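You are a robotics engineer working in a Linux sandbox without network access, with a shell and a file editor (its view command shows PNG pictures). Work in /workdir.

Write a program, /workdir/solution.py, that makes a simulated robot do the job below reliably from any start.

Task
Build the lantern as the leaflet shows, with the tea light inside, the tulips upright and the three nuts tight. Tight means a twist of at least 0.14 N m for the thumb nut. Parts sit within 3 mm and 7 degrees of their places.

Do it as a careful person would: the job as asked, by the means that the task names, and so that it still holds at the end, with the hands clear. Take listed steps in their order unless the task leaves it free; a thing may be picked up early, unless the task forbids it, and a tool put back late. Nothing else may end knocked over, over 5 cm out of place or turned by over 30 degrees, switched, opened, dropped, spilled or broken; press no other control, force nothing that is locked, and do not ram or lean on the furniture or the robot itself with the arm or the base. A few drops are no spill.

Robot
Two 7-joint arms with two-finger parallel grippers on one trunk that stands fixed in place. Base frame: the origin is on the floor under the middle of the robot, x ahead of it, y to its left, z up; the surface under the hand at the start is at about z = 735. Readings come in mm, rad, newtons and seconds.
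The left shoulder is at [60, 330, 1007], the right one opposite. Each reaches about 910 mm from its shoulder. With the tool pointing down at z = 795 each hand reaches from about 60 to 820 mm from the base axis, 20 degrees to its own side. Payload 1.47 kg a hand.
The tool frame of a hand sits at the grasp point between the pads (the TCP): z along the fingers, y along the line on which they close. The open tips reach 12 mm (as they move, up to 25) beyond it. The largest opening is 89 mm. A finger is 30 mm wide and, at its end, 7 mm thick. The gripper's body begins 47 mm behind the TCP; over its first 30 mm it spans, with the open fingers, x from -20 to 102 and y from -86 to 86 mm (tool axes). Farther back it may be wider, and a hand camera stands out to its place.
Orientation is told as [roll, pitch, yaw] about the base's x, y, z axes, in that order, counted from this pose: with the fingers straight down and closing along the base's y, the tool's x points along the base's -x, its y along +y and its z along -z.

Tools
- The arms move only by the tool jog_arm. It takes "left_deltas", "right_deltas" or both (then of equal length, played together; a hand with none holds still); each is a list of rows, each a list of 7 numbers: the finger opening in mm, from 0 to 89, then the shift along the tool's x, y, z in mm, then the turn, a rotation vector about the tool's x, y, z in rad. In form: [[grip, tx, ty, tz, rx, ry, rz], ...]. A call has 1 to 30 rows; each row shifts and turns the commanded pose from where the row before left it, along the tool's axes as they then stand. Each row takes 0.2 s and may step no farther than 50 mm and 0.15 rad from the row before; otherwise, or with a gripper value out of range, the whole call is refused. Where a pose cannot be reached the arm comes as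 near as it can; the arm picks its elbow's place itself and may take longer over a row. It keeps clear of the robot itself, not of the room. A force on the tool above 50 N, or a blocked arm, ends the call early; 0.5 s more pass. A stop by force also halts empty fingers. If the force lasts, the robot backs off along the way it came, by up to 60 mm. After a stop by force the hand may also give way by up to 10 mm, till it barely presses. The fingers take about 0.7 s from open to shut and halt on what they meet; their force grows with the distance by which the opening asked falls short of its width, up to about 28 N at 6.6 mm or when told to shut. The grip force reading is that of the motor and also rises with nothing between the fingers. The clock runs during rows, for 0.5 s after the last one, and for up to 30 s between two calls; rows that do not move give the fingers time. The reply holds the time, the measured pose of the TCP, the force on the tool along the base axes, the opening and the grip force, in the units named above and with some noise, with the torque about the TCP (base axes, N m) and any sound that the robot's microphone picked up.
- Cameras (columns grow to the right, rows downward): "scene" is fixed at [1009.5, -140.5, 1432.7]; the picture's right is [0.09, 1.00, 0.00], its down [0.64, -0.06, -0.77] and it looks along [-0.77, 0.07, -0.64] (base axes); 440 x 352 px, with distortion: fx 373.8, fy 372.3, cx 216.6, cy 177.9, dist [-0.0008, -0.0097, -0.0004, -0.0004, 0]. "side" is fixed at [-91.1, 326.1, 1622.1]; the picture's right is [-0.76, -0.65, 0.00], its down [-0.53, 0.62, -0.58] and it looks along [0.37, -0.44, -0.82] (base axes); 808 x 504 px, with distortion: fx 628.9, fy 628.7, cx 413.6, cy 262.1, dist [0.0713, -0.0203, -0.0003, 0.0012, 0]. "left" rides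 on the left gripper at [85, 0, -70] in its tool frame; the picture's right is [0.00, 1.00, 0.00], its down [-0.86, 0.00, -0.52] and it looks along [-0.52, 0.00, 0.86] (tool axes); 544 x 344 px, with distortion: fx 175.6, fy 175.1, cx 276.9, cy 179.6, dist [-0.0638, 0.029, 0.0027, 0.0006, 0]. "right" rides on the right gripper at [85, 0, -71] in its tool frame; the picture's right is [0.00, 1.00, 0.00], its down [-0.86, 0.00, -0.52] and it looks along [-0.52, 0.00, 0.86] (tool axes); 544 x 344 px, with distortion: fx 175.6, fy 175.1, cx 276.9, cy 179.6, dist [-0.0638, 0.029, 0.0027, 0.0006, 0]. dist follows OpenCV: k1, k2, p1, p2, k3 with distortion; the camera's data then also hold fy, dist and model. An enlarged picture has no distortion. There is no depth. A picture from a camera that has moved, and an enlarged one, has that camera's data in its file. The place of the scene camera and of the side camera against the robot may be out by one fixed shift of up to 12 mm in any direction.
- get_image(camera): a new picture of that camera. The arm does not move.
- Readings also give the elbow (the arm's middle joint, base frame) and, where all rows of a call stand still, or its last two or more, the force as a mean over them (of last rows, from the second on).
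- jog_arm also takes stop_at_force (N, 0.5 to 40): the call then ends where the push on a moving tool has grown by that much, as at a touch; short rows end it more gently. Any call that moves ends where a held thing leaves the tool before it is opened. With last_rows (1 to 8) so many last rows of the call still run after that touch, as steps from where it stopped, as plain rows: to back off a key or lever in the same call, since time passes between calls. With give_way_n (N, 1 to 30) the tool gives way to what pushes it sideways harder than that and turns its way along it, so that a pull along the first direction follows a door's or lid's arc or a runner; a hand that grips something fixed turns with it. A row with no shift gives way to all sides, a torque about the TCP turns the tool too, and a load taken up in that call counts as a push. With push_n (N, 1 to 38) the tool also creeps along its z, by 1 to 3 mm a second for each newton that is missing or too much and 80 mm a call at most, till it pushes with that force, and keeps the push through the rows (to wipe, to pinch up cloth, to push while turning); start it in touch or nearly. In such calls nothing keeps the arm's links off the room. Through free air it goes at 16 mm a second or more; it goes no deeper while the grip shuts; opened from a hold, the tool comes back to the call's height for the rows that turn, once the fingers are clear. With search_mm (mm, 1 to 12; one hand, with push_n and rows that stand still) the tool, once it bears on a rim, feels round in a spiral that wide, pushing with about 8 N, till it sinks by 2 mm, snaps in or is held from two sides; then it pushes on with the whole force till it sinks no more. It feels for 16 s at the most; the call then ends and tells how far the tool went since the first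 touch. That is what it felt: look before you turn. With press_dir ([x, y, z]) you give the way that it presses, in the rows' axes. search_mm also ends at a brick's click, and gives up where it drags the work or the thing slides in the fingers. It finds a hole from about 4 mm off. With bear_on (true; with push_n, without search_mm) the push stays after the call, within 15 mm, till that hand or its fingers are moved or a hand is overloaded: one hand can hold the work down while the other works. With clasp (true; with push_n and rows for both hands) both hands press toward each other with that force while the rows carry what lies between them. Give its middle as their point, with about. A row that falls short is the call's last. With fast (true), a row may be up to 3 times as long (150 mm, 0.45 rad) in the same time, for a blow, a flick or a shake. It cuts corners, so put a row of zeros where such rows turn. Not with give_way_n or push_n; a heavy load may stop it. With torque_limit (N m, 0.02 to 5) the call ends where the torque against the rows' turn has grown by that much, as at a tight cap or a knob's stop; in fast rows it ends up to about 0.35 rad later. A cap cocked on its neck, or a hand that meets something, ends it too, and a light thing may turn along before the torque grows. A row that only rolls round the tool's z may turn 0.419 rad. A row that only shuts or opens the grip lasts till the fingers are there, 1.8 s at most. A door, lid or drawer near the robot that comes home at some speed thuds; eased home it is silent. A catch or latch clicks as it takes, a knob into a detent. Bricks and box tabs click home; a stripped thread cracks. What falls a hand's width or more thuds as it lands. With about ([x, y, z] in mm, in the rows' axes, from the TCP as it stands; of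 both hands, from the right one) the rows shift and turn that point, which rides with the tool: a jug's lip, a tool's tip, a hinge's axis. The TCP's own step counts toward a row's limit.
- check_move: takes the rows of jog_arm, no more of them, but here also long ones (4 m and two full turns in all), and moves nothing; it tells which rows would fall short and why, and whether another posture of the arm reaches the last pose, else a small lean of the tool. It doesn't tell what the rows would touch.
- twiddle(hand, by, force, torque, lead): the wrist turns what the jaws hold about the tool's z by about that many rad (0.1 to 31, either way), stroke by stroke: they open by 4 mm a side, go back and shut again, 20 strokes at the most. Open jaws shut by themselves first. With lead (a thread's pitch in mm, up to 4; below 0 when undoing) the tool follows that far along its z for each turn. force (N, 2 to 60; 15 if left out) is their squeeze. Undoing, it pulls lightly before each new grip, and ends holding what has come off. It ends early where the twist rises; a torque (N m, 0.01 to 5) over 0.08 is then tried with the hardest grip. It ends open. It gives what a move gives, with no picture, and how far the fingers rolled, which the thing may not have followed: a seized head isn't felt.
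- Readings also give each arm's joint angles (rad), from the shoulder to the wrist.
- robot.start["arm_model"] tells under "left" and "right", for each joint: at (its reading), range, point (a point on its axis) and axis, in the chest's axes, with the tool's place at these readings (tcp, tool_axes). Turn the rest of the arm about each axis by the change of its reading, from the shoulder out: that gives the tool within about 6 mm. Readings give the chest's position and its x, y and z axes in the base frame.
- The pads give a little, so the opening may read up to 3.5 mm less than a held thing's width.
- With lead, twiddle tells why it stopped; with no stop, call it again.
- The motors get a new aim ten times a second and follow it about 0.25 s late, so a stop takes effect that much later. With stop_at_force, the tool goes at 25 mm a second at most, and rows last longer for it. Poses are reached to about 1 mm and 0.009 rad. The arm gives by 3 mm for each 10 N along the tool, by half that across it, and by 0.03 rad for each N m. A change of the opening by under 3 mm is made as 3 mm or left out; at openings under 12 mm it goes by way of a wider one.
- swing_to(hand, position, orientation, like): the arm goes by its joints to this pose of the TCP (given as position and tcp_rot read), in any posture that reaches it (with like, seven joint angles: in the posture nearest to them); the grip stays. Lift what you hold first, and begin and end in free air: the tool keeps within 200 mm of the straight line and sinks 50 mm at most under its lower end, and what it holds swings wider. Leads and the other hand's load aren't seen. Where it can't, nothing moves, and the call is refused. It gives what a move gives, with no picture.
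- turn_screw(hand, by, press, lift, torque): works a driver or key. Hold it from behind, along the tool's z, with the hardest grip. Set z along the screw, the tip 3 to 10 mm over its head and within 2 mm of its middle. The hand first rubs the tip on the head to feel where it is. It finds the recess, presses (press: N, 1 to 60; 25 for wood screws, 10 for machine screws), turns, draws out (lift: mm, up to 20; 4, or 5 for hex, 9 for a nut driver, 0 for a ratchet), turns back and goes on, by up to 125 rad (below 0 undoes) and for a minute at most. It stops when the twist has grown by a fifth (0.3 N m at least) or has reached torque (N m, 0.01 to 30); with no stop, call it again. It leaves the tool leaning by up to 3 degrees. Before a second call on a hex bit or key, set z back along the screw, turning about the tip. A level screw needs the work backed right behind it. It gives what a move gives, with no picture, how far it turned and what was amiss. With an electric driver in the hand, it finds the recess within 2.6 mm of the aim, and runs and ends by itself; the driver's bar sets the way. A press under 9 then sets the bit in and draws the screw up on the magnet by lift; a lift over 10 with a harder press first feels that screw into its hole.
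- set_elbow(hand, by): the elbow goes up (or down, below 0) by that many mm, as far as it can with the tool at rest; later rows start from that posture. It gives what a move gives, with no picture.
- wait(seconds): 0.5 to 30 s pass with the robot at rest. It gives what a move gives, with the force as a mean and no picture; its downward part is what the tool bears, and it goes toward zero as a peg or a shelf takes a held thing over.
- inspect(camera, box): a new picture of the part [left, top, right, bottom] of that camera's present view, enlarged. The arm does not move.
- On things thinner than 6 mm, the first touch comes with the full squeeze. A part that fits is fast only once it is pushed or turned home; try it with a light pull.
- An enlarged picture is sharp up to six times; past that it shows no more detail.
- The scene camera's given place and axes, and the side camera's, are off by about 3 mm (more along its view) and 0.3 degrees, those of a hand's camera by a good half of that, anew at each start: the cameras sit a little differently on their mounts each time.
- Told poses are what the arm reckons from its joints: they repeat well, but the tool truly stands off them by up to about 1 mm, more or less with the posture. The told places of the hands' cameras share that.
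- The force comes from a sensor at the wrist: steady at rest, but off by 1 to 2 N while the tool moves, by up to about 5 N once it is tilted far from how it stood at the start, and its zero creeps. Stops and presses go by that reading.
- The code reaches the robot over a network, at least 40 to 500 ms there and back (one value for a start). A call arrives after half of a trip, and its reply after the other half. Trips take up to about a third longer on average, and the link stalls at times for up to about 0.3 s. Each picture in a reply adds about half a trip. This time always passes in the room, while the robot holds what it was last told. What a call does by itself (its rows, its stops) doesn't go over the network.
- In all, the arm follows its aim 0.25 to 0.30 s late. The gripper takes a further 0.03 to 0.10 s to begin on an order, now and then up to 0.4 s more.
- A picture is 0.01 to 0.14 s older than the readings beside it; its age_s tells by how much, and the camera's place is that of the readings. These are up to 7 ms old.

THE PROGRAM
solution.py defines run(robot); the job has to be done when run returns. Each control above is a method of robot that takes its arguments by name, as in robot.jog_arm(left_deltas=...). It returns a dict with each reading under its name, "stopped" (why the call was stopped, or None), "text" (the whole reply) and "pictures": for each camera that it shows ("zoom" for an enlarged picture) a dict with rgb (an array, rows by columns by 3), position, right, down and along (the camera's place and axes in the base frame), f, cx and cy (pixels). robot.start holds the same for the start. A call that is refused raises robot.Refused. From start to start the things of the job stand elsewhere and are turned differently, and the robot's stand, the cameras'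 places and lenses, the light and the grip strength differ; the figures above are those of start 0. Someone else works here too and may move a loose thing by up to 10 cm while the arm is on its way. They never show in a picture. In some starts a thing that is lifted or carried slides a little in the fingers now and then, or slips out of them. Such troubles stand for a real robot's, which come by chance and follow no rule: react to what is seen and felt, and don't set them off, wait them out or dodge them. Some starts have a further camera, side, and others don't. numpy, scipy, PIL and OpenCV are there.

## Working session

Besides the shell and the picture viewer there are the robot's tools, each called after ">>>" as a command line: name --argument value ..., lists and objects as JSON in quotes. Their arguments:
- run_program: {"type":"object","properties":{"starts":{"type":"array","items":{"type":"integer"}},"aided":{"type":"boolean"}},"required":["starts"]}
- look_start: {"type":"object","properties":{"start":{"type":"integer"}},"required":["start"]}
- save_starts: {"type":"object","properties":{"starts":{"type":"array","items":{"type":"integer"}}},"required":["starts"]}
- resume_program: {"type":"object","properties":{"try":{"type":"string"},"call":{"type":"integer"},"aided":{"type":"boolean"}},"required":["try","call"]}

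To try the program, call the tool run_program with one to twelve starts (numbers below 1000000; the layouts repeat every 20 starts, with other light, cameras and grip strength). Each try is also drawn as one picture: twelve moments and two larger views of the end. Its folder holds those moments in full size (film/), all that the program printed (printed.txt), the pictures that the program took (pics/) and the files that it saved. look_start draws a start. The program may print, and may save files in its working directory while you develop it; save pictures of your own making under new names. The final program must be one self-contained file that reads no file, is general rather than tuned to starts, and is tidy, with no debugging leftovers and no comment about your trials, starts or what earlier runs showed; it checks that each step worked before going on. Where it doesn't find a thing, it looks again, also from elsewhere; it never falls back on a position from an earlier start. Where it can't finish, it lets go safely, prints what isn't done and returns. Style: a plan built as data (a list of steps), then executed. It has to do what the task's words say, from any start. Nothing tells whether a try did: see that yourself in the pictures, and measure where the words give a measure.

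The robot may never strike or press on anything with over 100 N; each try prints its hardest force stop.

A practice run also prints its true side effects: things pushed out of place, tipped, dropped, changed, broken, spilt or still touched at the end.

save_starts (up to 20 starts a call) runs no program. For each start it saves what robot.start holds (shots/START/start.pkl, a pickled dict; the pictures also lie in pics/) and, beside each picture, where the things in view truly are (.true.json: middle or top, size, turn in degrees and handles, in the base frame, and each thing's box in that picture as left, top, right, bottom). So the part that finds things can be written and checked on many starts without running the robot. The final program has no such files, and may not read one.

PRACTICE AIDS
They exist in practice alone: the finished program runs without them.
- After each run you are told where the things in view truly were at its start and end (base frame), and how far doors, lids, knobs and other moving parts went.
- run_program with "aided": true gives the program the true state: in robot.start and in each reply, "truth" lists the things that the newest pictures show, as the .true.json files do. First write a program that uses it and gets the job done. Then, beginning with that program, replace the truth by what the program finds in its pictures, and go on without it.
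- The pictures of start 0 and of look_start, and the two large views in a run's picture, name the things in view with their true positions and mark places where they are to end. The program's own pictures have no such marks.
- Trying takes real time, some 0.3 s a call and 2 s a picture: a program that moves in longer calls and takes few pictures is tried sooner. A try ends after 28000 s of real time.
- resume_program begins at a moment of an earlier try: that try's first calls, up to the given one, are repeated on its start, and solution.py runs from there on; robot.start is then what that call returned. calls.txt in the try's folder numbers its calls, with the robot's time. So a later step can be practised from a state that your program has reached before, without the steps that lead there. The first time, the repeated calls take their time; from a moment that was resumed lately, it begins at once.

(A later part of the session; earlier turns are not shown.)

```bash
cd /workdir && wc -l src/*.py dev/*.py && cat src/00_head.py src/10_parts.py
```

```text
   107 src/00_head.py
   100 src/10_parts.py
   122 src/15_kinds.py
   216 src/20_vision.py
   118 src/25_bench.py
   166 src/30_hand.py
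   122 src/40_moves.py
   267 src/50_build.py
    38 src/60_plan.py
    74 dev/lib0.py
    10 dev/mont.py
   113 dev/off.py
    39 dev/rec.py
  1256 dev/sol.py
    34 dev/t1.py
    73 dev/t2.py
    20 dev/t3.py
    19 dev/t4.py
    42 dev/vis.py
  2936 total
"""Builds the tulip lantern of the leaflet with a two-armed robot.

Parts are found by colour, measured by fitting their edges in the hand
cameras' pictures, and set in place by touch.  Lengths are in mm, poses are
4 x 4 matrices in the base frame, and a part's frame sits under its middle.
"""
from dataclasses import dataclass, replace
from functools import cache, cached_property
from itertools import product
from typing import Callable

import cv2
import numpy as np
from numpy.lib.stride_tricks import sliding_window_view
from scipy.ndimage import gaussian_filter1d
from scipy.optimize import least_squares
from scipy.spatial.transform import Rotation


class Trouble(Exception):
    """An attempt went wrong; the step may be tried again."""


class Dropped(Trouble):
    """The part has left the fingers."""


# ---------------------------------------------------------------- geometry

X, Y, Z = np.eye(3)
FINGERS_DOWN = np.diag([-1.0, 1.0, -1.0, 1.0])


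def unit(v):
    return v / np.maximum(np.linalg.norm(v, axis=-1, keepdims=True), 1e-9)


def shift(*v):
    pose = np.eye(4)
    pose[:3, 3] = np.hstack(v)
    return pose


def twist(vector):
    pose = np.eye(4)
    pose[:3, :3] = Rotation.from_rotvec(vector).as_matrix()
    return pose


def turn(axis, degrees):
    return twist(unit(np.asarray(axis, float)) * np.radians(degrees))


def attitude(pose):
    return shift(-pose[:3, 3]) @ pose


def inverse(pose):
    return np.linalg.inv(pose)


def apply(pose, points):
    return np.asarray(points, float) @ pose[:3, :3].T + pose[:3, 3]


def raised(pose, height):
    return shift(0, 0, height) @ pose


def about(point, rotation):
    return shift(point) @ rotation @ shift(-np.asarray(point, float))


def rotation_vector(pose):
    return Rotation.from_matrix(pose[:3, :3]).as_rotvec()


def distance(a, b):
    return float(np.linalg.norm(np.asarray(a, float) - b))


def angle(a, b):
    return float(np.degrees(np.arccos(np.clip(unit(a) @ unit(b), -1, 1))))


def heading(v):
    return float(np.degrees(np.arctan2(v[1], v[0])))


def direction(degrees):
    return turn(Z, degrees)[:3, 0]


def wrap(degrees, period=360):
    return (degrees + period / 2) % period - period / 2


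def align(a, b):
    """The shortest rotation that takes direction a to direction b."""
    return turn(np.cross(a, b) + 1e-8 * X, angle(a, b))


def pointing(yaw, lean=0.0):
    """Tool attitude with the fingers down; a positive lean lifts the camera."""
    return turn(Z, yaw) @ turn(Y, lean) @ FINGERS_DOWN


# ------------------------------------------------------- the robot's sizes

WIDE_OPEN = 89.0
ELBOW_TUCK = 25.0
EDGE_CONTRAST = 2.0
FIT_NOISE = 0.03
FIXED = 0.01


def fingertip(opening):
    """How far the finger tips reach beyond the TCP; they swing on 55 mm links."""
    return np.sqrt(55.0 ** 2 - (opening / 2 - 8.5) ** 2) - 30.0


@cache
def gripper_boxes(opening):
    """Boxes (low, high) in the tool's frame: fingers, body and, last, the camera."""
    pad, tip = opening / 2, fingertip(opening)
    finger = [((-16, pad, tip - 22), (16, pad + 10, tip)),
              ((-16, pad, tip - 42), (16, pad + 17, tip - 22)),
              ((-13, pad + 4, -47), (13, pad + 42, tip - 42))]
    boxes = [np.sort(np.array(box, float) * [1, side, 1], 0) for box in finger for side in (1, -1)]
    return boxes + [np.array([(-22.0, -60, -77), (22, 60, -47)]),
                    np.array([(-60.0, -70, -220), (45, 70, -77)]),
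                    np.array([(20.0, -25, -130), (104, 25, -47)])]


@cache
def gripper_points(opening):
    lattice = np.array(list(product(np.linspace(0, 1, 9), (0, 1), np.linspace(0, 1, 5))))
    return np.vstack([low + lattice * (high - low) for low, high in gripper_boxes(opening)])


def clearance(tool, opening, points):
    """The least gap between the points and the gripper on its way in along its z."""
    points = apply(inverse(tool), points)
    gaps = [np.maximum(np.maximum(low - 200 * Z - points, points - high), 0)
            for low, high in gripper_boxes(opening)]
    return float(np.linalg.norm(gaps, axis=2).min(initial=99.0))


# ------------------------------------------------------------ edge models

def polygon(sides, first=0.0):
    return np.array([direction(first + 360 * k / sides)[:2] for k in range(sides)])


def rectangle(length, width):
    return np.array([(1, -1), (1, 1), (-1, 1), (-1, -1)]) * [length / 2, width / 2]


CIRCLE, HEXAGON = polygon(40), polygon(6)


def lathe(profile, section=CIRCLE):
    """Edge samples of a body whose section is scaled along a (scale, z) profile.

    The profile has the body on its left, and its two ends only give the faces
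    next to the first and last rim.  A row holds a point, its piece of edge,
    the normals of the faces that meet there, and 1 if they meet sharply.
    """
    rims = np.array([[(*(scale * corner), z) for corner in section] for scale, z in profile])
    sides = np.pad(np.roll(section, -1, 0) - section, [(0, 0), (0, 1)])
    faces = unit(np.cross(sides, np.diff(rims, axis=0)))
    lines = [(rims[k, j - 1], rims[k, j], faces[k - 1, j - 1], faces[k, j - 1])
             for k in range(1, len(rims) - 1) for j in range(len(section))]
    lines += [(rims[k, j], rims[k + 1, j], faces[k, j - 1], faces[k, j])
              for k in range(1, len(rims) - 2) for j in range(len(section))]
    rows = []
    for a, b, first, second in lines:
        count = int(np.ceil(distance(a, b) / 2.0)) if first @ second < 0.99999 else 0
        rows += [np.r_[a + (b - a) * (k + 0.5) / count, (b - a) / count, first, second,
                       first @ second < 0.9] for k in range(count)]
    return np.array(rows)


def rim(scale, z, section=CIRCLE):
    """The outline of a face that looks up, or of a hole in it."""
    edges = lathe([(scale, z - 1), (scale, z), (0, z)], section)
    edges[:, 6:9] = Z
    return edges


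def block(scale, low, high, section=CIRCLE):
    return lathe([(0, low), (scale, low), (scale, high), (0, high)], section)


def placed(pose, edges):
    vectors = edges[:, 3:12].reshape(-1, 3, 3) @ pose[:3, :3].T
    return np.hstack([apply(pose, edges[:, :3]), vectors.reshape(-1, 9), edges[:, 12:]])


def around(edges, radius, angles=range(0, 360, 60)):
    return np.vstack([placed(turn(Z, a) @ shift(radius, 0, 0), edges) for a in angles])


def both_ends(edges, height):
    return np.vstack([edges, placed(about([0, 0, height / 2], turn(X, 180)), edges)])
```

```bash
cd /workdir && cat src/15_kinds.py src/20_vision.py
```

```text
# --------------------------------------------------------------- the parts

@dataclass(frozen=True, eq=False)
class Kind:
    """A sort of part: how it looks, how it may lie and where the fingers take it."""

    name: str
    colour: str
    edges: np.ndarray
    attitudes: list
    period: float        # the turn that leaves it looking the same; 0 if it is round
    width: float         # between the pads
    hold: tuple          # the point between the pads
    overlap: float       # how far the finger tips reach past that point
    lean: float          # how far the fingers may lean while they fit it
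    steady: float        # the tilt from which it falls back on its foot
    reversible: bool = False

    @cached_property
    def height(self):
        return float(self.edges[:, 2].max())

    @cached_property
    def middle(self):
        return Z * self.height / 2

    @cached_property
    def radius(self):
        return float(np.linalg.norm(self.edges[:, :2], axis=1).max())

    @cached_property
    def bite(self):
        return self.height - self.hold[2] + self.overlap

    @cached_property
    def marks(self):
        """The edges that tell how it sits in the fingers; of a sheet, only its corners do."""
        if self.width > 5:
            return self.edges
        corners = self.edges[abs(self.edges[:, 4]) > 1]
        return np.vstack([self.edges[::12]] + [placed(shift(0, y, 0), corners) for y in np.linspace(-0.4, 0.4, 9)])

    @cached_property
    def size(self):
        return float(np.linalg.norm(self.edges[:, :3] - self.middle, axis=1).max())

    @cached_property
    def points(self):
        return self.edges[::1 + len(self.edges) // 150, :3]


@dataclass(eq=False)
class Part:
    kind: Kind
    pose: np.ndarray
    merit: float = 1.0

    @property
    def middle(self):
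        return apply(self.pose, self.kind.middle)

    @property
    def points(self):
        return apply(self.pose, self.kind.points)


def turned(period, step):
    return [turn(Z, yaw) for yaw in range(0, period, step)]


def tilted(tilts, period=360, step=18):
    return [yaw @ turn(X, tilt) for tilt in tilts for yaw in turned(period, step)]


def rod_tip(flat, chamfer):
    return lathe([(2.5, -9), (2.5, -8), (2.5, -chamfer), (flat, 0), (0, 0)], polygon(24))


def rod_top(index):
    """In the lantern's frame, the even rods are the long, threaded ones."""
    return ROD_CIRCLE * direction(60 * index) + Z * (SHORT_ROD if index % 2 else LONG_ROD)


ROD_CIRCLE, SHORT_ROD, LONG_ROD = 62.0, 105.8, 120.0
PLATE, LEDGE, PEDESTAL, POST_TOP, RING_TOP = 16.0, 19.5, 52.0, 100.0, 108.0
TIPS = rod_tip(1.5, 1.5), rod_tip(1.0, 1.8)
BASE = np.vstack([block(78.4, 3, PLATE, HEXAGON), block(27.6, 48, 54),
                  around(block(2.5, PLATE, LONG_ROD, polygon(16)), ROD_CIRCLE, (0, 120, 240)),
                  around(block(2.5, PLATE, SHORT_ROD, polygon(16)), ROD_CIRCLE, (60, 180, 300))])
BASE_AND_JIG = np.vstack([BASE[::5], rim(90, 8, HEXAGON)[::3]])[:, :3]

UPRIGHT = [np.eye(4)]
POST_END = np.vstack([around(rim(2.95, 84, polygon(3, 180)), 7.97),
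                      rim(5.22, 84, polygon(12)), rim(3.02, 84, polygon(12))])
POST_SIDES = lathe([(9.78, -1), (9.78, 0), (9.78, 84), (9.78, 85)], polygon(12, 15))

POST = Kind("post", "brass", np.vstack([POST_SIDES[abs(POST_SIDES[:, 5]) < 0.1], POST_SIDES[::8], both_ends(POST_END, 84)]),
            turned(60, 10) + tilted([90], 180, 10), 60, 18.9, (0, 0, 60), 14, 60, 0, True)
BLUE_PANEL = Kind("blue panel", "blue", block(1, 0, 79, rectangle(51, 2)),
                  turned(180, 10) + tilted([90], 180, 10), 180, 2, (0, 0, 55), 12, 15, 0)
YELLOW_PANEL = replace(BLUE_PANEL, name="yellow panel", colour="brass")
CUP = Kind("cup", "brass",
           lathe([(0, 0), (21.8, 0), (22.9, 1.1), (22.9, 12), (21.1, 12), (20.1, 10.5), (20.1, 0)]),
           UPRIGHT + tilted([12, 22, 32]), 0, 45.8, (0, 0, 8), 4, 0, 20)
TEA_LIGHT = Kind("tea light", "white", block(19.1, 0, 18.5), UPRIGHT + tilted([25]), 0, 38, (0, 0, 14), 2.5, 0, 20)
RING = Kind("ring", "dark",
            np.vstack([lathe([(43.8, 0), (76.1, 0), (76.1, 8), (43.8, 8), (43.8, 0), (76.1, 0)], HEXAGON),
                       both_ends(around(rim(3.05, 8), ROD_CIRCLE), 8)]),
            turned(60, 3), 60, 28, (0, 52, 5), 3.5, 0, 10, True)
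NUT = Kind("nut", "brass", np.vstack([block(10.1, 0, 12), both_ends(rim(2.7, 12), 12)]),
           UPRIGHT + tilted([30, 60], 360, 30) + tilted([90], 180, 10), 0, 20, (0, 0, 6), 3, 0, 30, True)
ROOF = Kind("roof", "blue", np.vstack([rim(47.2, 7), rim(15, 51)]), UPRIGHT + tilted([8, 16]), 0, 30,
            (0, 0, 47), 10, 15, 10)


KINDS = [CUP, TEA_LIGHT, POST, BLUE_PANEL, YELLOW_PANEL, RING, NUT, ROOF]

TABLE, BOARD_THICKNESS, TABLE_MARGIN = 735.0, 12.0, 150.0
BOARD_GREEN = np.array([72.0, 92.0, 76.0])
LEAST_MERIT = 0.1


# ------------------------------------------------------------------ vision

class View:
    """One picture with its camera; hand cameras also know the fingers in it."""

    def __init__(self, picture, tool=None, opening=None, mount=np.eye(4)):
        self.rgb = np.asarray(picture["rgb"], np.float32)
        self.focal = np.array([picture["f"], picture.get("fy", picture["f"])])
        self.middle = np.array([picture["cx"], picture["cy"]]) - 0.5
        self.lens = np.asarray(picture.get("dist", np.zeros(5)), float)
        axes = np.column_stack([picture[k] for k in ("right", "down", "along")])
        self.told = shift(picture["position"]) @ twist(rotation_vector(axes))
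        self.pose = self.told @ mount
        self.tool, self.opening = tool, opening

    @property
    def eye(self):
        return self.pose[:3, 3]

    def project(self, points):
        p = (np.asarray(points, float) - self.eye) @ self.pose[:3, :3]
        x, y = np.moveaxis(p[..., :2] / np.maximum(p[..., 2:], 1.0), -1, 0)
        k1, k2, p1, p2, k3 = self.lens
        r2 = np.minimum(x * x + y * y, 9.0)
        radial = 1 + r2 * (k1 + r2 * (k2 + r2 * k3))
        bent = np.stack([x * radial + 2 * p1 * x * y + p2 * (r2 + 2 * x * x),
                         y * radial + 2 * p2 * x * y + p1 * (r2 + 2 * y * y)], -1)
        return bent * self.focal + self.middle

    def on_level(self, pixel, z):
        """Where the ray through a pixel meets the height z."""
        seen = ((np.asarray(pixel, float) - self.middle) / self.focal).reshape(1, 1, 2)
        ray = self.pose[:3, :3] @ np.append(cv2.undistortPoints(seen, np.eye(3), self.lens), 1)
        return self.eye + ray * (z - self.eye[2]) / ray[2]

    def pixels_per_mm(self, point):
        return self.focal[0] / max((point - self.eye) @ self.pose[:3, 2], 1.0)

    def shows(self, points):
        """Which points lie in the picture and not behind the gripper."""
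        uv = self.project(points)
        shown = np.all((uv > 3) & (uv < np.array(self.rgb.shape[1::-1]) - 4), -1)
        if self.tool is not None:
            eye = apply(inverse(self.tool), self.eye)
            rays = apply(inverse(self.tool), points) - eye + 1e-9
            for low, high in gripper_boxes(self.opening)[:-1]:
                a, b = (low - eye) / rays, (high - eye) / rays
                enter, leave = np.minimum(a, b).max(-1), np.maximum(a, b).min(-1)
                shown &= (enter > leave) | (enter > 1) | (leave < 0)
        return shown

    def sample(self, uv):
        uv = np.asarray(uv, np.float32)
        return cv2.remap(self.rgb, uv[..., 0], uv[..., 1], cv2.INTER_LINEAR,
                         borderMode=cv2.BORDER_REPLICATE)

    def outline(self, edges, pose, count):
        """Evenly spread points on the visible edges, their pixels and normals."""
        rays = apply(inverse(pose), self.eye) - edges[:, 0:3]
        first, second = ((edges[:, k:k + 3] * rays).sum(1) > 0 for k in (6, 9))
        edges = edges[np.where(edges[:, 12] > 0, first | second, first ^ second)]
        edges = edges[self.shows(apply(pose, edges[:, 0:3]))]
        points = apply(pose, edges[:, 0:3])
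        uv = self.project(points)
        along = self.project(points + edges[:, 3:6] @ pose[:3, :3].T) - uv
        if len(points) > count:
            run = np.cumsum(np.linalg.norm(along, axis=1))
            pick = np.searchsorted(run, (np.arange(count) + 0.5) * run[-1] / count)
            points, uv, along = points[pick], uv[pick], along[pick]
        return points, uv, unit(along[:, ::-1] * [1, -1])

    def edge_offsets(self, uv, normals, reach):
        """How far along each normal the picture has an edge, and how clearly."""
        span = int(reach) + 4
        steps = np.arange(-span, span + 1)
        lines = uv[:, None] + steps[:, None] * normals[:, None]
        along = (normals[:, ::-1] * [1, -1])[:, None]
        strips = np.array([self.sample(lines + k * along) for k in (-2, -1, 0, 1, 2)])
        across = np.linalg.norm(gaussian_filter1d(strips.mean(0), 1.0, 1, order=1), axis=2)
        slant = np.linalg.norm(gaussian_filter1d(strips[3:].mean(0) - strips[:2].mean(0), 1.0, 1),
                               axis=2) / 3
        left, mid, right = across[:, :-2], across[:, 1:-1], across[:, 2:]
        steps = steps[1:-1]
        peak = (mid >= left) & (mid > right) & (np.abs(steps) <= reach)
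        strength = np.maximum(mid - slant[:, 1:-1], 0) * peak
        best = np.argmax(np.sqrt(strength) * np.exp(-(steps / reach) ** 2), 1)
        a, b, c, strength = (v[np.arange(len(uv)), best] for v in (left, mid, right, strength))
        fine = np.clip(0.5 * (a - c) / np.minimum(a - 2 * b + c, -1e-6), -0.5, 0.5)
        return steps[best] + fine, strength ** 2 / (strength ** 2 + EDGE_CONTRAST ** 2)

    def edge_field(self, scale):
        """Edge directions (doubled angles) of the picture shrunk by a scale."""
        small = cv2.resize(self.rgb, None, fx=scale, fy=scale, interpolation=cv2.INTER_AREA)
        small = cv2.GaussianBlur(small, (0, 0), 0.7)
        gx, gy = (cv2.Scharr(small, cv2.CV_32F, k, 1 - k) / 32 for k in (1, 0))
        xx, yy, xy = (gx * gx).sum(2), (gy * gy).sum(2), (gx * gy).sum(2)
        energy = 0.5 * (xx + yy + cv2.dilate(xx + yy, np.ones((3, 3))))
        return np.stack([xx - yy, 2 * xy]) / (energy + (1.5 * EDGE_CONTRAST) ** 2)


def best(fits, count=None):
    """The best of some (score, pose) pairs, or a list of the best few."""
    ranked = sorted(fits, key=lambda fit: -fit[0])
    return ranked[:count] if count else ranked[0]


def sweep(view, edges, poses, middle, reach, grain):
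    """Slides each pose over the picture to where it fits best; gives (score, pose) pairs."""
    centres = [apply(pose, middle) for pose in poses]
    density = view.pixels_per_mm(np.mean(centres, 0))
    scale = min(1.0, 1 / (density * grain))
    span = max(1, int(reach * density * scale))
    padded = np.pad(view.edge_field(scale), [(0, 0), (span, span + 2), (span, span + 2)])
    windows = sliding_window_view(padded, (2 * span + 1, 2 * span + 1), (1, 2))
    found = []
    for pose, centre in zip(poses, centres):
        _, uv, n = view.outline(edges, pose, 160)
        u, v = np.rint((uv + 0.5) * scale - 0.5).astype(int).T
        doubled = np.float32([n[:, 0] ** 2 - n[:, 1] ** 2, 2 * n[:, 0] * n[:, 1]])
        scores = np.tensordot(doubled, windows[:, v, u], 2) / max(len(uv), 20)
        row, column = np.unravel_index(scores.argmax(), scores.shape)
        pixel = view.project(centre) + np.array([column - span, row - span]) / scale
        found.append((float(scores.max()), shift(view.on_level(pixel, centre[2]) - centre) @ pose))
    return found


def crossing(views, sightings):
    """The point nearest to the rays from the cameras through the sightings."""
    rays = [unit(point - view.eye) for view, point in zip(views, sightings)]
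    across = [1.001 * np.eye(3) - np.outer(ray, ray) for ray in rays]
    return np.linalg.solve(sum(across), sum(a @ point for a, point in zip(across, sightings)))


def edge_equations(view, edges, pose, reach):
    """Per edge point: place, direction and size of its misfit (mm), and weight."""
    points, uv, normals = view.outline(edges, pose, 400)
    if len(points) < 10:
        return np.zeros((0, 3)), np.zeros((0, 3)), np.zeros(0), np.zeros(0)
    slope = np.stack([((view.project(points + 0.1 * axis) - uv) * normals).sum(1) / 0.1
                      for axis in (X, Y, Z)], 1)
    density = np.linalg.norm(slope, axis=1)
    reach = max(2.0, reach * np.median(density))
    offsets, clarity = view.edge_offsets(uv, normals, reach)
    weights = clarity / (1 + (2.5 * offsets / reach) ** 2) ** 2
    return points, unit(slope), offsets / density, weights / len(points)


def refine(views, edges, pose, middle, freedom, axes=np.eye(4), reach=2.0):
    """Fits a pose to the edges in the views; gives (share of edges met, pose).

    freedom tells how far the pose may well be off, along (mm) and about
    (degrees) the given axes.
    """
    sigma = np.r_[freedom[:3], np.radians(freedom[3:])]
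    frame, moved, score = axes[:3, :3], np.zeros(6), 0.0
    for window in np.geomspace(reach, 0.5, 8).tolist() + [0.5] * 3:
        centre = apply(pose, middle)
        normal, pull, score = np.diag(sigma ** -2), -moved / sigma ** 2, 0.0
        for view in views:
            points, ways, misfit, weights = edge_equations(view, edges, pose, window)
            rows = np.hstack([ways @ frame, np.cross(points - centre, ways) @ frame])
            weighted = rows.T * weights / FIT_NOISE ** 2
            normal, pull = normal + weighted @ rows, pull + weighted @ misfit
            score += weights.sum() / len(views)
        step = np.linalg.solve(normal, pull)
        moved += step
        pose = shift(frame @ step[:3]) @ about(centre, twist(frame @ step[3:])) @ pose
    return score, pose


def match(views, kind, guesses, reach, grain):
    slid = [sweep(view, kind.edges, guesses, kind.middle, reach, grain) for view in views]
    fits = []
    for pairs in sorted(zip(*slid), key=lambda pairs: -sum(score for score, _ in pairs))[:5]:
        middles = [apply(pose, kind.middle) for _, pose in pairs]
        pose = shift(crossing(views, middles) - middles[0]) @ pairs[0][1]
        freedom = [5, 5, 5, 10, 10, 10 if kind.period else FIXED]
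        fits.append(refine(views, kind.edges, pose, kind.middle, freedom, pose, 2 * grain))
    return best(fits)


def locate(views, kind, guesses, reach):
    """Finds a part near one of the guessed poses in views from two sides: (score, pose)."""
    rough = match(views, kind, guesses, reach, 0.4 + kind.size / 80)
    steps = np.array([-2, -1, 0, 1, 2]) * 1.3 / kind.size
    rolls = np.array([-1, 0, 1]) / kind.radius if kind.period else [0]
    nudged = [rough[1] @ about(kind.middle, twist(nudge)) for nudge in product(steps, steps, rolls)]
    return best([rough, match(views, kind, nudged, 3, 0.35)])


def locate_held(view, kind, pose):
    """Finds a held part that may have slid down or pivoted between the pads: (score, pose)."""
    closing, pivot = view.tool[:3, 1], apply(pose, kind.hold)
    changes = list(product(np.arange(-4, kind.bite, 0.7), np.arange(-8, 9) * 45 / kind.size))
    guesses = [raised(about(pivot, turn(closing, tip)) @ pose, -slide) for slide, tip in changes]
    slid = sweep(view, kind.marks, guesses, kind.middle, 1.0, 0.4)
    fits = [(score - 0.004 * abs(tip), pose) for (score, pose), (_, tip) in zip(slid, changes)]
    freedom = [0.5, 0.5, 2, 0.3, 0.5, 2 if kind.period else FIXED]
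    return best(refine([view], kind.marks, guess, kind.middle, freedom, view.tool, 0.8)
                for _, guess in best(fits, 4))


def fit_mount(views, sightings):
    """The camera's error on its mount, and the true place of a point seen in all views."""
    rays = [unit(apply(inverse(view.pose), point)) for view, point in zip(views, sightings)]

    def errors(x):
        mount = shift(x[3:6]) @ twist(x[6:] / 1000)
        misses = [np.cross(ray, apply(inverse(view.told @ mount), x[:3]))
                  for view, ray in zip(views, rays)]
        return np.r_[np.ravel(misses) / 0.15, x[3:6] / 1.5, x[6:] / 3.0]

    x = least_squares(errors, np.r_[sightings[0], np.zeros(6)], loss="soft_l1", f_scale=2.0).x
    return shift(x[3:6]) @ twist(x[6:] / 1000), x[:3]
```

```bash
cd /workdir && cat src/25_bench.py src/30_hand.py src/40_moves.py
```

```text
def patches(view):
    """The outlines of the picture's coloured patches; the board's green tells the light."""
    def shades(rgb):
        return cv2.split(cv2.cvtColor(np.float32(rgb / 255), cv2.COLOR_RGB2HSV))

    smooth = cv2.GaussianBlur(view.rgb, (0, 0), 0.8)
    hue, depth, light = shades(smooth)
    green = (abs(hue - 135) < 50) & (depth > 0.12) & (light > 0.1)
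    if green.mean() > 0.01:
        hue, depth, light = shades(smooth * BOARD_GREEN / np.median(smooth[green], 0))
    even = cv2.morphologyEx(light, cv2.MORPH_GRADIENT, np.ones((3, 3))) < 0.08
    masks = {"green": (abs(hue - 135) < 35) & (depth > 0.12) & (light > 0.15),
             "brass": ((abs(hue - 66) < 29) & (depth > 0.3)) | ((abs(hue - 30) < 15) & (depth > 0.6)),
             "blue": (abs(hue - 222) < 28) & (depth > 0.35) & (light > 0.12),
             "white": (depth < 0.2) & (light > 0.55) & even,
             "dark": ((abs(hue - 135) > 50) | (depth < 0.08)) & (depth < 0.35) & (light < 0.45)}
    outlines = {}
    for colour, mask in masks.items():
        mask = cv2.medianBlur(np.uint8(mask), 3 if colour == "white" else 5)
        contours, _ = cv2.findContours(mask, cv2.RETR_LIST, cv2.CHAIN_APPROX_SIMPLE)
        outlines[colour] = [hull(c) for c in contours if cv2.contourArea(c, oriented=True) < -25]
    return outlines


def hull(points):
    return cv2.convexHull(np.float32(points).reshape(-1, 2))[:, 0]


def likeness(a, b):
    """The share that two convex outlines have in common."""
    common = max(cv2.intersectConvexConvex(a, b)[0], 0.0)
    return common / max(cv2.contourArea(a) + cv2.contourArea(b) - common, 1.0)


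# --------------------------------------------------------------- the bench

class Bench:
    """What is known of the board and of the things on and beside it."""

    def __init__(self):
        self.top = TABLE + BOARD_THICKNESS
        self.board, self.half = None, None
        self.lantern = None
        self.loose, self.fitted, self.holders = [], [], []

    def find_board(self, views):
        """Fits a rectangle round the green in the views, with its x across and away."""
        corners = []
        for view in views:
            green = patches(view)["green"]
            largest = max(map(cv2.contourArea, green), default=0)
            corners += [view.on_level(pixel, self.top)[:2] for outline in green
                        if cv2.contourArea(outline) > 0.08 * largest for pixel in outline]
        if not corners:
            raise Trouble("the board is not to be seen")
        centre, sides, yaw = cv2.minAreaRect(np.float32(corners))
        self.board = shift(centre, self.top) @ turn(Z, wrap(yaw + 90 * (sides[0] > sides[1]), 180))
        self.half = np.sort(sides) / 2

    def overhang(self, points):
        """How far the points lie outside the board; below 0 on it."""
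        return (abs(apply(inverse(self.board), points)[..., :2]) - self.half).max(-1)

    def ground(self, points, margin=0.0):
        return self.top - BOARD_THICKNESS * (self.overhang(points) > margin)

    def rested(self, kind, stance, view, pixel):
        """The pose of a part that lies in this stance with its middle seen at a pixel."""
        stance = stance @ shift(-kind.middle)
        points = apply(stance, kind.edges[:, :3])
        spot = view.on_level(pixel, self.top - points[:, 2].min())
        height = (self.ground(spot + points, -4.0) - points[:, 2]).max()
        return shift(view.on_level(pixel, height)) @ stance

    def recognise(self, view, outline, kinds):
        """The part that best explains a coloured patch, or None."""
        moments = cv2.moments(outline)
        pixel = np.array([moments["m10"], moments["m01"]]) / moments["m00"]
        parts = []
        for kind in kinds:
            def fit(pose):
                return likeness(outline, hull(view.project(apply(pose, kind.points))))

            poses = [self.rested(kind, stance, view, pixel) for stance in kind.attitudes]
            poses = [pose for pose in poses if fit(pose) > 0.25]
            fits = sweep(view, kind.edges, poses, kind.middle, 5 + kind.size / 4, 1.0) if poses else []
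            parts += [Part(kind, pose, score * fit(pose)) for score, pose in fits]
        return max((part for part in parts if part.merit > LEAST_MERIT), key=lambda part: part.merit, default=None)

    def take_stock(self, view):
        """Adds the loose parts that a picture shows to those already known."""
        seen = [self.recognise(view, outline, [kind for kind in KINDS if kind.colour == colour])
                for colour, outlines in patches(view).items() for outline in outlines
                if self.within_bounds(view.on_level(outline.mean(0), self.top + 15))]
        for part in sorted(filter(None, seen), key=lambda part: (-part.kind.size, -part.merit)):
            pixel = np.float32(view.project(part.middle))
            larger = [other.points for other in self.loose + self.fitted
                      if other.kind is part.kind or (other.kind.size > part.kind.size and other.kind is not RING)]
            larger += [apply(self.lantern, BASE[:, :3])] * (part.kind is RING)
            if all(cv2.pointPolygonTest(hull(view.project(points)), pixel, False) < 0 for points in larger):
                self.loose.append(part)

    def within_bounds(self, point):
        x, y, _ = apply(inverse(self.board), point)
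        return -self.half[0] - 55 < x < self.half[0] + 25 and abs(y) < self.half[1] + TABLE_MARGIN

    def obstacles(self, part, near):
        """Points on all that stands near a place, but for the given part."""
        leaflet = [(self.half[0] + 15 + 0.6 * z, y, z) for z in range(0, 240, 15) for y in range(-300, 400, 15)]
        points = np.vstack([apply(self.lantern, BASE_AND_JIG), apply(self.board, leaflet)]
                           + [other.points for other in self.loose + self.fitted if other is not part]
                           + [holder.points[holder.points[:, 2] < self.top + 18] for holder in self.holders])
        return points[np.linalg.norm(points - near, axis=1) < 260]

    def headroom(self, points):
        return float((points[:, 2] - self.ground(points, 2.0)).min())


# ------------------------------------------------------------------- hands

class Hand:
    """One arm with its gripper and camera."""

    def __init__(self, robot, name):
        self.robot, self.name = robot, name
        self.side = 1 if name == "left" else -1
        self.yaw = 180 - 90 * self.side
        self.model = {k: np.array(v) for k, v in robot.start["arm_model"][name].items()}
        self.chest = shift(robot.start["chest position"])
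        self.shoulder = apply(self.chest, self.model["point"][0])
        self.mount = np.eye(4)
        self.load = None
        self.reading = robot.start
        self.aim, self.grip = self.pose, min(self.opening, WIDE_OPEN)
        self.wide = View(robot.get_image(camera=name)["pictures"][name])
        self.camera = inverse(self.pose) @ self.wide.told

    @property
    def pose(self):
        rotation = Rotation.from_euler("xyz", self.reading[self.name + "_tcp_rot"])
        position = self.reading[self.name + "_position"]
        return shift(position) @ twist(rotation.as_rotvec()) @ FINGERS_DOWN

    @property
    def opening(self):
        return float(self.reading[self.name + "_width"])

    @property
    def force(self):
        return np.array(self.reading[self.name + "_force"], float)

    def note(self, reply):
        """Takes in a reply, and follows the robot where it has reset its aim."""
        self.reading = reply
        error = inverse(self.aim) @ self.pose
        if (reply["stopped"] or np.linalg.norm(error[:3, 3]) > 4
                or np.linalg.norm(rotation_vector(error)) > 0.03):
            self.aim = self.pose
        if self.load is not None and self.opening < self.load - min(6.0, 0.6 * self.load):
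            self.load = None
            raise Dropped("it slipped out of the fingers")
        return reply["stopped"]

    def forward(self, joints):
        """The tool's pose and the elbow's place at the given joint angles."""
        model, chain = self.model, [self.chest]
        for point, axis, change in zip(model["point"], unit(model["axis"]), joints - model["at"]):
            chain.append(chain[-1] @ about(point, twist(axis * change)))
        tool = shift(model["tcp"])
        tool[:3, :3] = model["tool_axes"].T
        return chain[-1] @ tool, apply(chain[3], model["point"][3])

    def posture(self, pose):
        """Joint angles for a pose with the elbow up and tucked in, or None."""
        def errors(joints):
            tool, elbow = self.forward(joints)
            jut = max(0.0, self.side * (elbow[1] - self.shoulder[1]) + ELBOW_TUCK)
            return np.r_[tool[:3, 3] - pose[:3, 3], 100 * rotation_vector(tool @ inverse(pose)),
                         0.05 * jut, 0.5 * joints[2]]

        low, high = self.model["range"].T + [[0.12], [-0.12]]
        low[3] = 0.7
        bearing = heading(pose[:3, 3] - self.shoulder)
        roll = wrap(heading(pose[:3, 1]) + 90 - bearing)
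        first = [-self.side * np.radians(bearing), 0.0, 0.0, 2.0, 0.0, 1.2, np.radians(roll)]
        first[6] *= self.side
        fit = least_squares(errors, np.clip(first, low + 0.01, high - 0.01), bounds=(low, high),
                            max_nfev=40, ftol=1e-4)
        return fit.x if np.linalg.norm(fit.fun[:6]) < 1.0 else None

    def swing(self, pose):
        """Goes by the joints, which also puts the elbow back where it belongs."""
        joints = self.posture(pose)
        if joints is None:
            raise Trouble("the place is out of reach")
        angles = Rotation.from_matrix((pose @ FINGERS_DOWN)[:3, :3]).as_euler("xyz")
        try:
            reply = self.robot.swing_to(hand=self.name, position=pose[:3, 3].tolist(),
                                        orientation=angles.tolist(), like=joints.tolist())
        except self.robot.Refused as refusal:
            raise Trouble(f"the arm cannot swing there ({refusal})") from None
        self.aim = pose
        if self.note(reply):
            raise Trouble(reply["stopped"])

    def rows_to(self, pose, pace):
        step = inverse(self.aim) @ pose
        spin = rotation_vector(step)
        count = int(np.ceil(max(np.linalg.norm(step[:3, 3]) / pace, np.linalg.norm(spin) / 0.13, 1)))
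        rows = [[self.grip, *(step[:3, 3] @ twist(spin * k / count)[:3, :3] / count), *spin / count]
                for k in range(count)]
        self.aim = pose
        return rows

    def still(self, count):
        return [[self.grip, 0, 0, 0, 0, 0, 0]] * count

    def jog(self, rows, **options):
        """Plays rows; tells why they were stopped, or None."""
        for first in range(0, len(rows), 30):
            deltas = {self.name + "_deltas": np.array(rows[first:first + 30], float).tolist()}
            if self.note(self.robot.jog_arm(**deltas, **options)):
                return self.reading["stopped"]
        return None

    def move(self, *poses, pace=40.0):
        """Goes through free air along straight lines."""
        stopped = self.jog([row for pose in poses for row in self.rows_to(pose, pace) + self.still(1)])
        if stopped or distance(self.pose[:3, 3], poses[-1][:3, 3]) > 5:
            raise Trouble(stopped or "the arm fell short")

    def feel(self, pose, force, pace=1.0):
        """Goes toward a pose until it touches something; tells whether it did."""
        return bool(self.jog(self.rows_to(pose, pace), stop_at_force=force))

        self.grip = float(np.clip(opening, 0, WIDE_OPEN))
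        self.jog(self.still(2))

    def look(self, point=None, radius=None):
        """A picture: the whole view, or enlarged on a ball round a point."""
        self.note(self.robot.wait(seconds=0.6))
        if point is None:
            reply, camera = self.robot.get_image(camera=self.name), self.name
        else:
            self.wide.pose = self.pose @ self.camera
            ray = unit(point - self.wide.eye)
            across = unit(np.cross(self.wide.pose[:3, 1], ray))
            rim = radius * np.array([across, np.cross(ray, across)])
            uv = self.wide.project(point + np.vstack([rim, -rim]))
            size = np.array(self.wide.rgb.shape[1::-1], float)
            half = size / 2 * np.clip((np.ptp(uv, axis=0) / size).max(), 1 / 6, 0.9)
            centre = np.clip((uv.min(0) + uv.max(0)) / 2, half, size - half)
            box = [int(v) for v in np.r_[centre - half, centre + half]]
            reply, camera = self.robot.inspect(camera=self.name, box=box), "zoom"
        return View(reply["pictures"][camera], self.pose, self.opening, self.mount)

    def viewpoint(self, point, stance, slant, away):
        """The tool pose that has a point so far from the camera, so far off the tool's z."""
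        ray = turn(Y, -slant)[:3, 2]
        return shift(point) @ stance @ shift(-self.camera[:3, 3] - away * ray)

    def peer(self, eye, point, radius):
        """Looks at a ball from a place, with the fingers down and out of the way."""
        now = heading(self.aim[:3, 1]) - 90
        for yaw in sorted(range(0, 360, 30), key=lambda a: abs(wrap(a - now)) + 0.8 * abs(a - 180)):
            pose = shift(eye) @ pointing(yaw) @ shift(-self.camera[:3, 3])
            x, _, z = (point - eye) @ pose[:3, :3]
            if -0.8 < (x - radius) / z and (x + radius) / z < 0.22 and self.posture(pose) is not None:
                self.swing(pose)
                return self.look(point, radius)
        raise Trouble("the camera cannot get a view of it")

    def settle(self, pose):
        """Goes to a pose and takes out what the arm is off by."""
        self.move(pose)
        for _ in range(3):
            self.jog(self.still(1))
            error = pose[:3, 3] - self.pose[:3, 3]
            if np.linalg.norm(error[:2]) < 0.6:
                break
            self.jog(self.rows_to(shift(error) @ self.aim, 10))


# --------------------------------------------------------- choosing a grip

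CRUISE, CARRY = 175.0, 145.0
FINGER_ROOM, RELEASE_ROOM, FLOOR_GAP = 20.0, 12.0, 1.2


@dataclass
class Move:
    """One way to take a part somewhere: the hand, its pose in the part's frame, the goal."""

    hand: Hand
    grip: np.ndarray
    goal: np.ndarray


def spins(kind):
    return turned(360, kind.period or 15)


def grips(kind, most_lean):
    """Gives (cost, tool pose in the part's frame, lean) for the ways to hold a part."""
    ribs = turn(Z, 30 if kind is POST else 0)
    faces = turned(360, 180) if kind is RING else UPRIGHT
    leans = range(-most_lean, most_lean + 1, 15)
    for face, lean, aside in product(faces, leans, (0, -8, 8) if most_lean > 60 else (0,)):
        grip = (ribs @ shift(kind.hold) @ face @ pointing(0, lean)
                @ shift(aside, 0, kind.overlap - fingertip(kind.width)))
        yield abs(lean) / 30 + abs(aside) / 8, grip, lean


def likes(part):
    """All the poses that leave the part looking as it lies."""
    kind = part.kind
    ends = UPRIGHT + [about(kind.middle, turn(Y, 180))] * kind.reversible
    return [part.pose @ end @ spin for end in ends for spin in spins(kind)]


def strain(hand, tool):
    """How awkward a pose is for a hand."""
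    stretch = np.linalg.norm((tool[:3, 3] - hand.shoulder)[:2])
    bearing = heading(tool[:3, 3] - hand.shoulder)
    roll = abs(wrap(heading(tool[:3, 1]) + 90 - bearing) + 35 * hand.side)
    return (angle(tool[:3, 2], -Z) / 30) ** 2 + (roll / 130) ** 2 + ((stretch - 400) / 200) ** 2


class Planner:
    """Weighs the ways to take a part from where it lies to where it should go."""

    def __init__(self, bench, hands, part):
        self.bench, self.part, self.kind = bench, part, part.kind
        self.hands = [hand for hand in hands if hand.side * (part.middle[1] - bench.board[1, 3]) > -200]

    def crowding(self, tool, room, obstacles):
        opening = self.kind.width + room
        gap = clearance(tool, opening, obstacles)
        low = self.bench.headroom(apply(tool, gripper_points(opening))) < FLOOR_GAP - 0.1
        return np.inf if low or gap < 1.5 else max(0.0, 10 - gap) / 4

    def picks(self, most_lean):
        """Gives (cost, hand, the part's pose, grip, lean), the easiest first."""
        kind, found = self.kind, []
        obstacles = self.bench.obstacles(self.part, self.part.middle)
        for pose, (cost, grip, lean) in product(likes(self.part), grips(kind, most_lean)):
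            tool = pose @ grip
            if tool[2, 2] > -0.45 or abs(tool[2, 1]) > 0.3:
                continue
            lift = max(0.0, FLOOR_GAP - self.bench.headroom(apply(tool, gripper_points(kind.width))))
            tool = raised(tool, lift)
            x, _, z = apply(inverse(tool) @ pose, kind.hold)
            if abs(x) > 11 or z > fingertip(kind.width) - 1:
                continue
            cost += lift / 4 + self.crowding(tool, FINGER_ROOM, obstacles)
            found += [(cost + strain(hand, tool), hand, pose, inverse(pose) @ tool, lean)
                      for hand in self.hands if cost < np.inf]
        return sorted(found, key=lambda pick: pick[0])[:60]

    def choose(self, most_lean, goals, near):
        """The easiest move whose two ends are clear and within reach, or None."""
        obstacles, options = self.bench.obstacles(self.part, near), []
        for cost, hand, pose, grip, lean in self.picks(most_lean):
            options += [(cost + extra + strain(hand, goal @ grip), pose, Move(hand, grip, goal))
                        for extra, goal in goals(hand, grip, lean)]
        choice, least = None, np.inf
        for cost, pose, move in sorted(options, key=lambda option: option[0]):
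            if cost < least:
                cost += self.crowding(move.goal @ move.grip, RELEASE_ROOM, obstacles)
            if cost < least and all(self.reaches(move, end) for end in (pose, move.goal)):
                choice, least, self.part.pose = move, cost, pose
        return choice

    def reaches(self, move, pose):
        lifts = 0, self.bench.top + CARRY - apply(pose, self.kind.points)[:, 2].min()
        return all(move.hand.posture(raised(pose @ move.grip, lift)) is not None for lift in lifts)

    def to_seat(self, seat):
        def goals(hand, grip, lean):
            return [(0, hand.lantern @ seat @ spin) for spin in spins(self.kind)]

        return self.choose(self.kind.lean, goals, (self.bench.lantern @ seat)[:3, 3])

    def to_rest(self):
        """A move that leaves the part on its foot in a free place on the board."""
        bench, kind = self.bench, self.kind
        obstacles = bench.obstacles(self.part, self.part.middle)[:, :2]
        spots = [np.append(self.part.middle[:2] + step, bench.top)
                 for step in product(range(-160, 161, 20), repeat=2)]

        def room(spot):
            gap = np.linalg.norm(obstacles - spot[:2], axis=1).min(initial=999)
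            return min(gap, -bench.overhang(spot), kind.size + 70) - distance(spot, self.part.middle) / 20

        def goals(hand, grip, lean):
            for yaw, left in product(turned(360, 30), {0, np.clip(lean, -kind.steady, kind.steady)}):
                goal = shift(spot) @ yaw @ turn(Y, -left)
                hang = -bench.headroom(apply(goal, kind.points))
                drop = max(0.0, FLOOR_GAP - bench.headroom(apply(goal @ grip, gripper_points(kind.width))) - hang)
                yield drop / 4 + abs(left) / 30, raised(goal, hang + drop)

        spot = max(spots, key=room)
        return self.choose(90, goals, spot)
```

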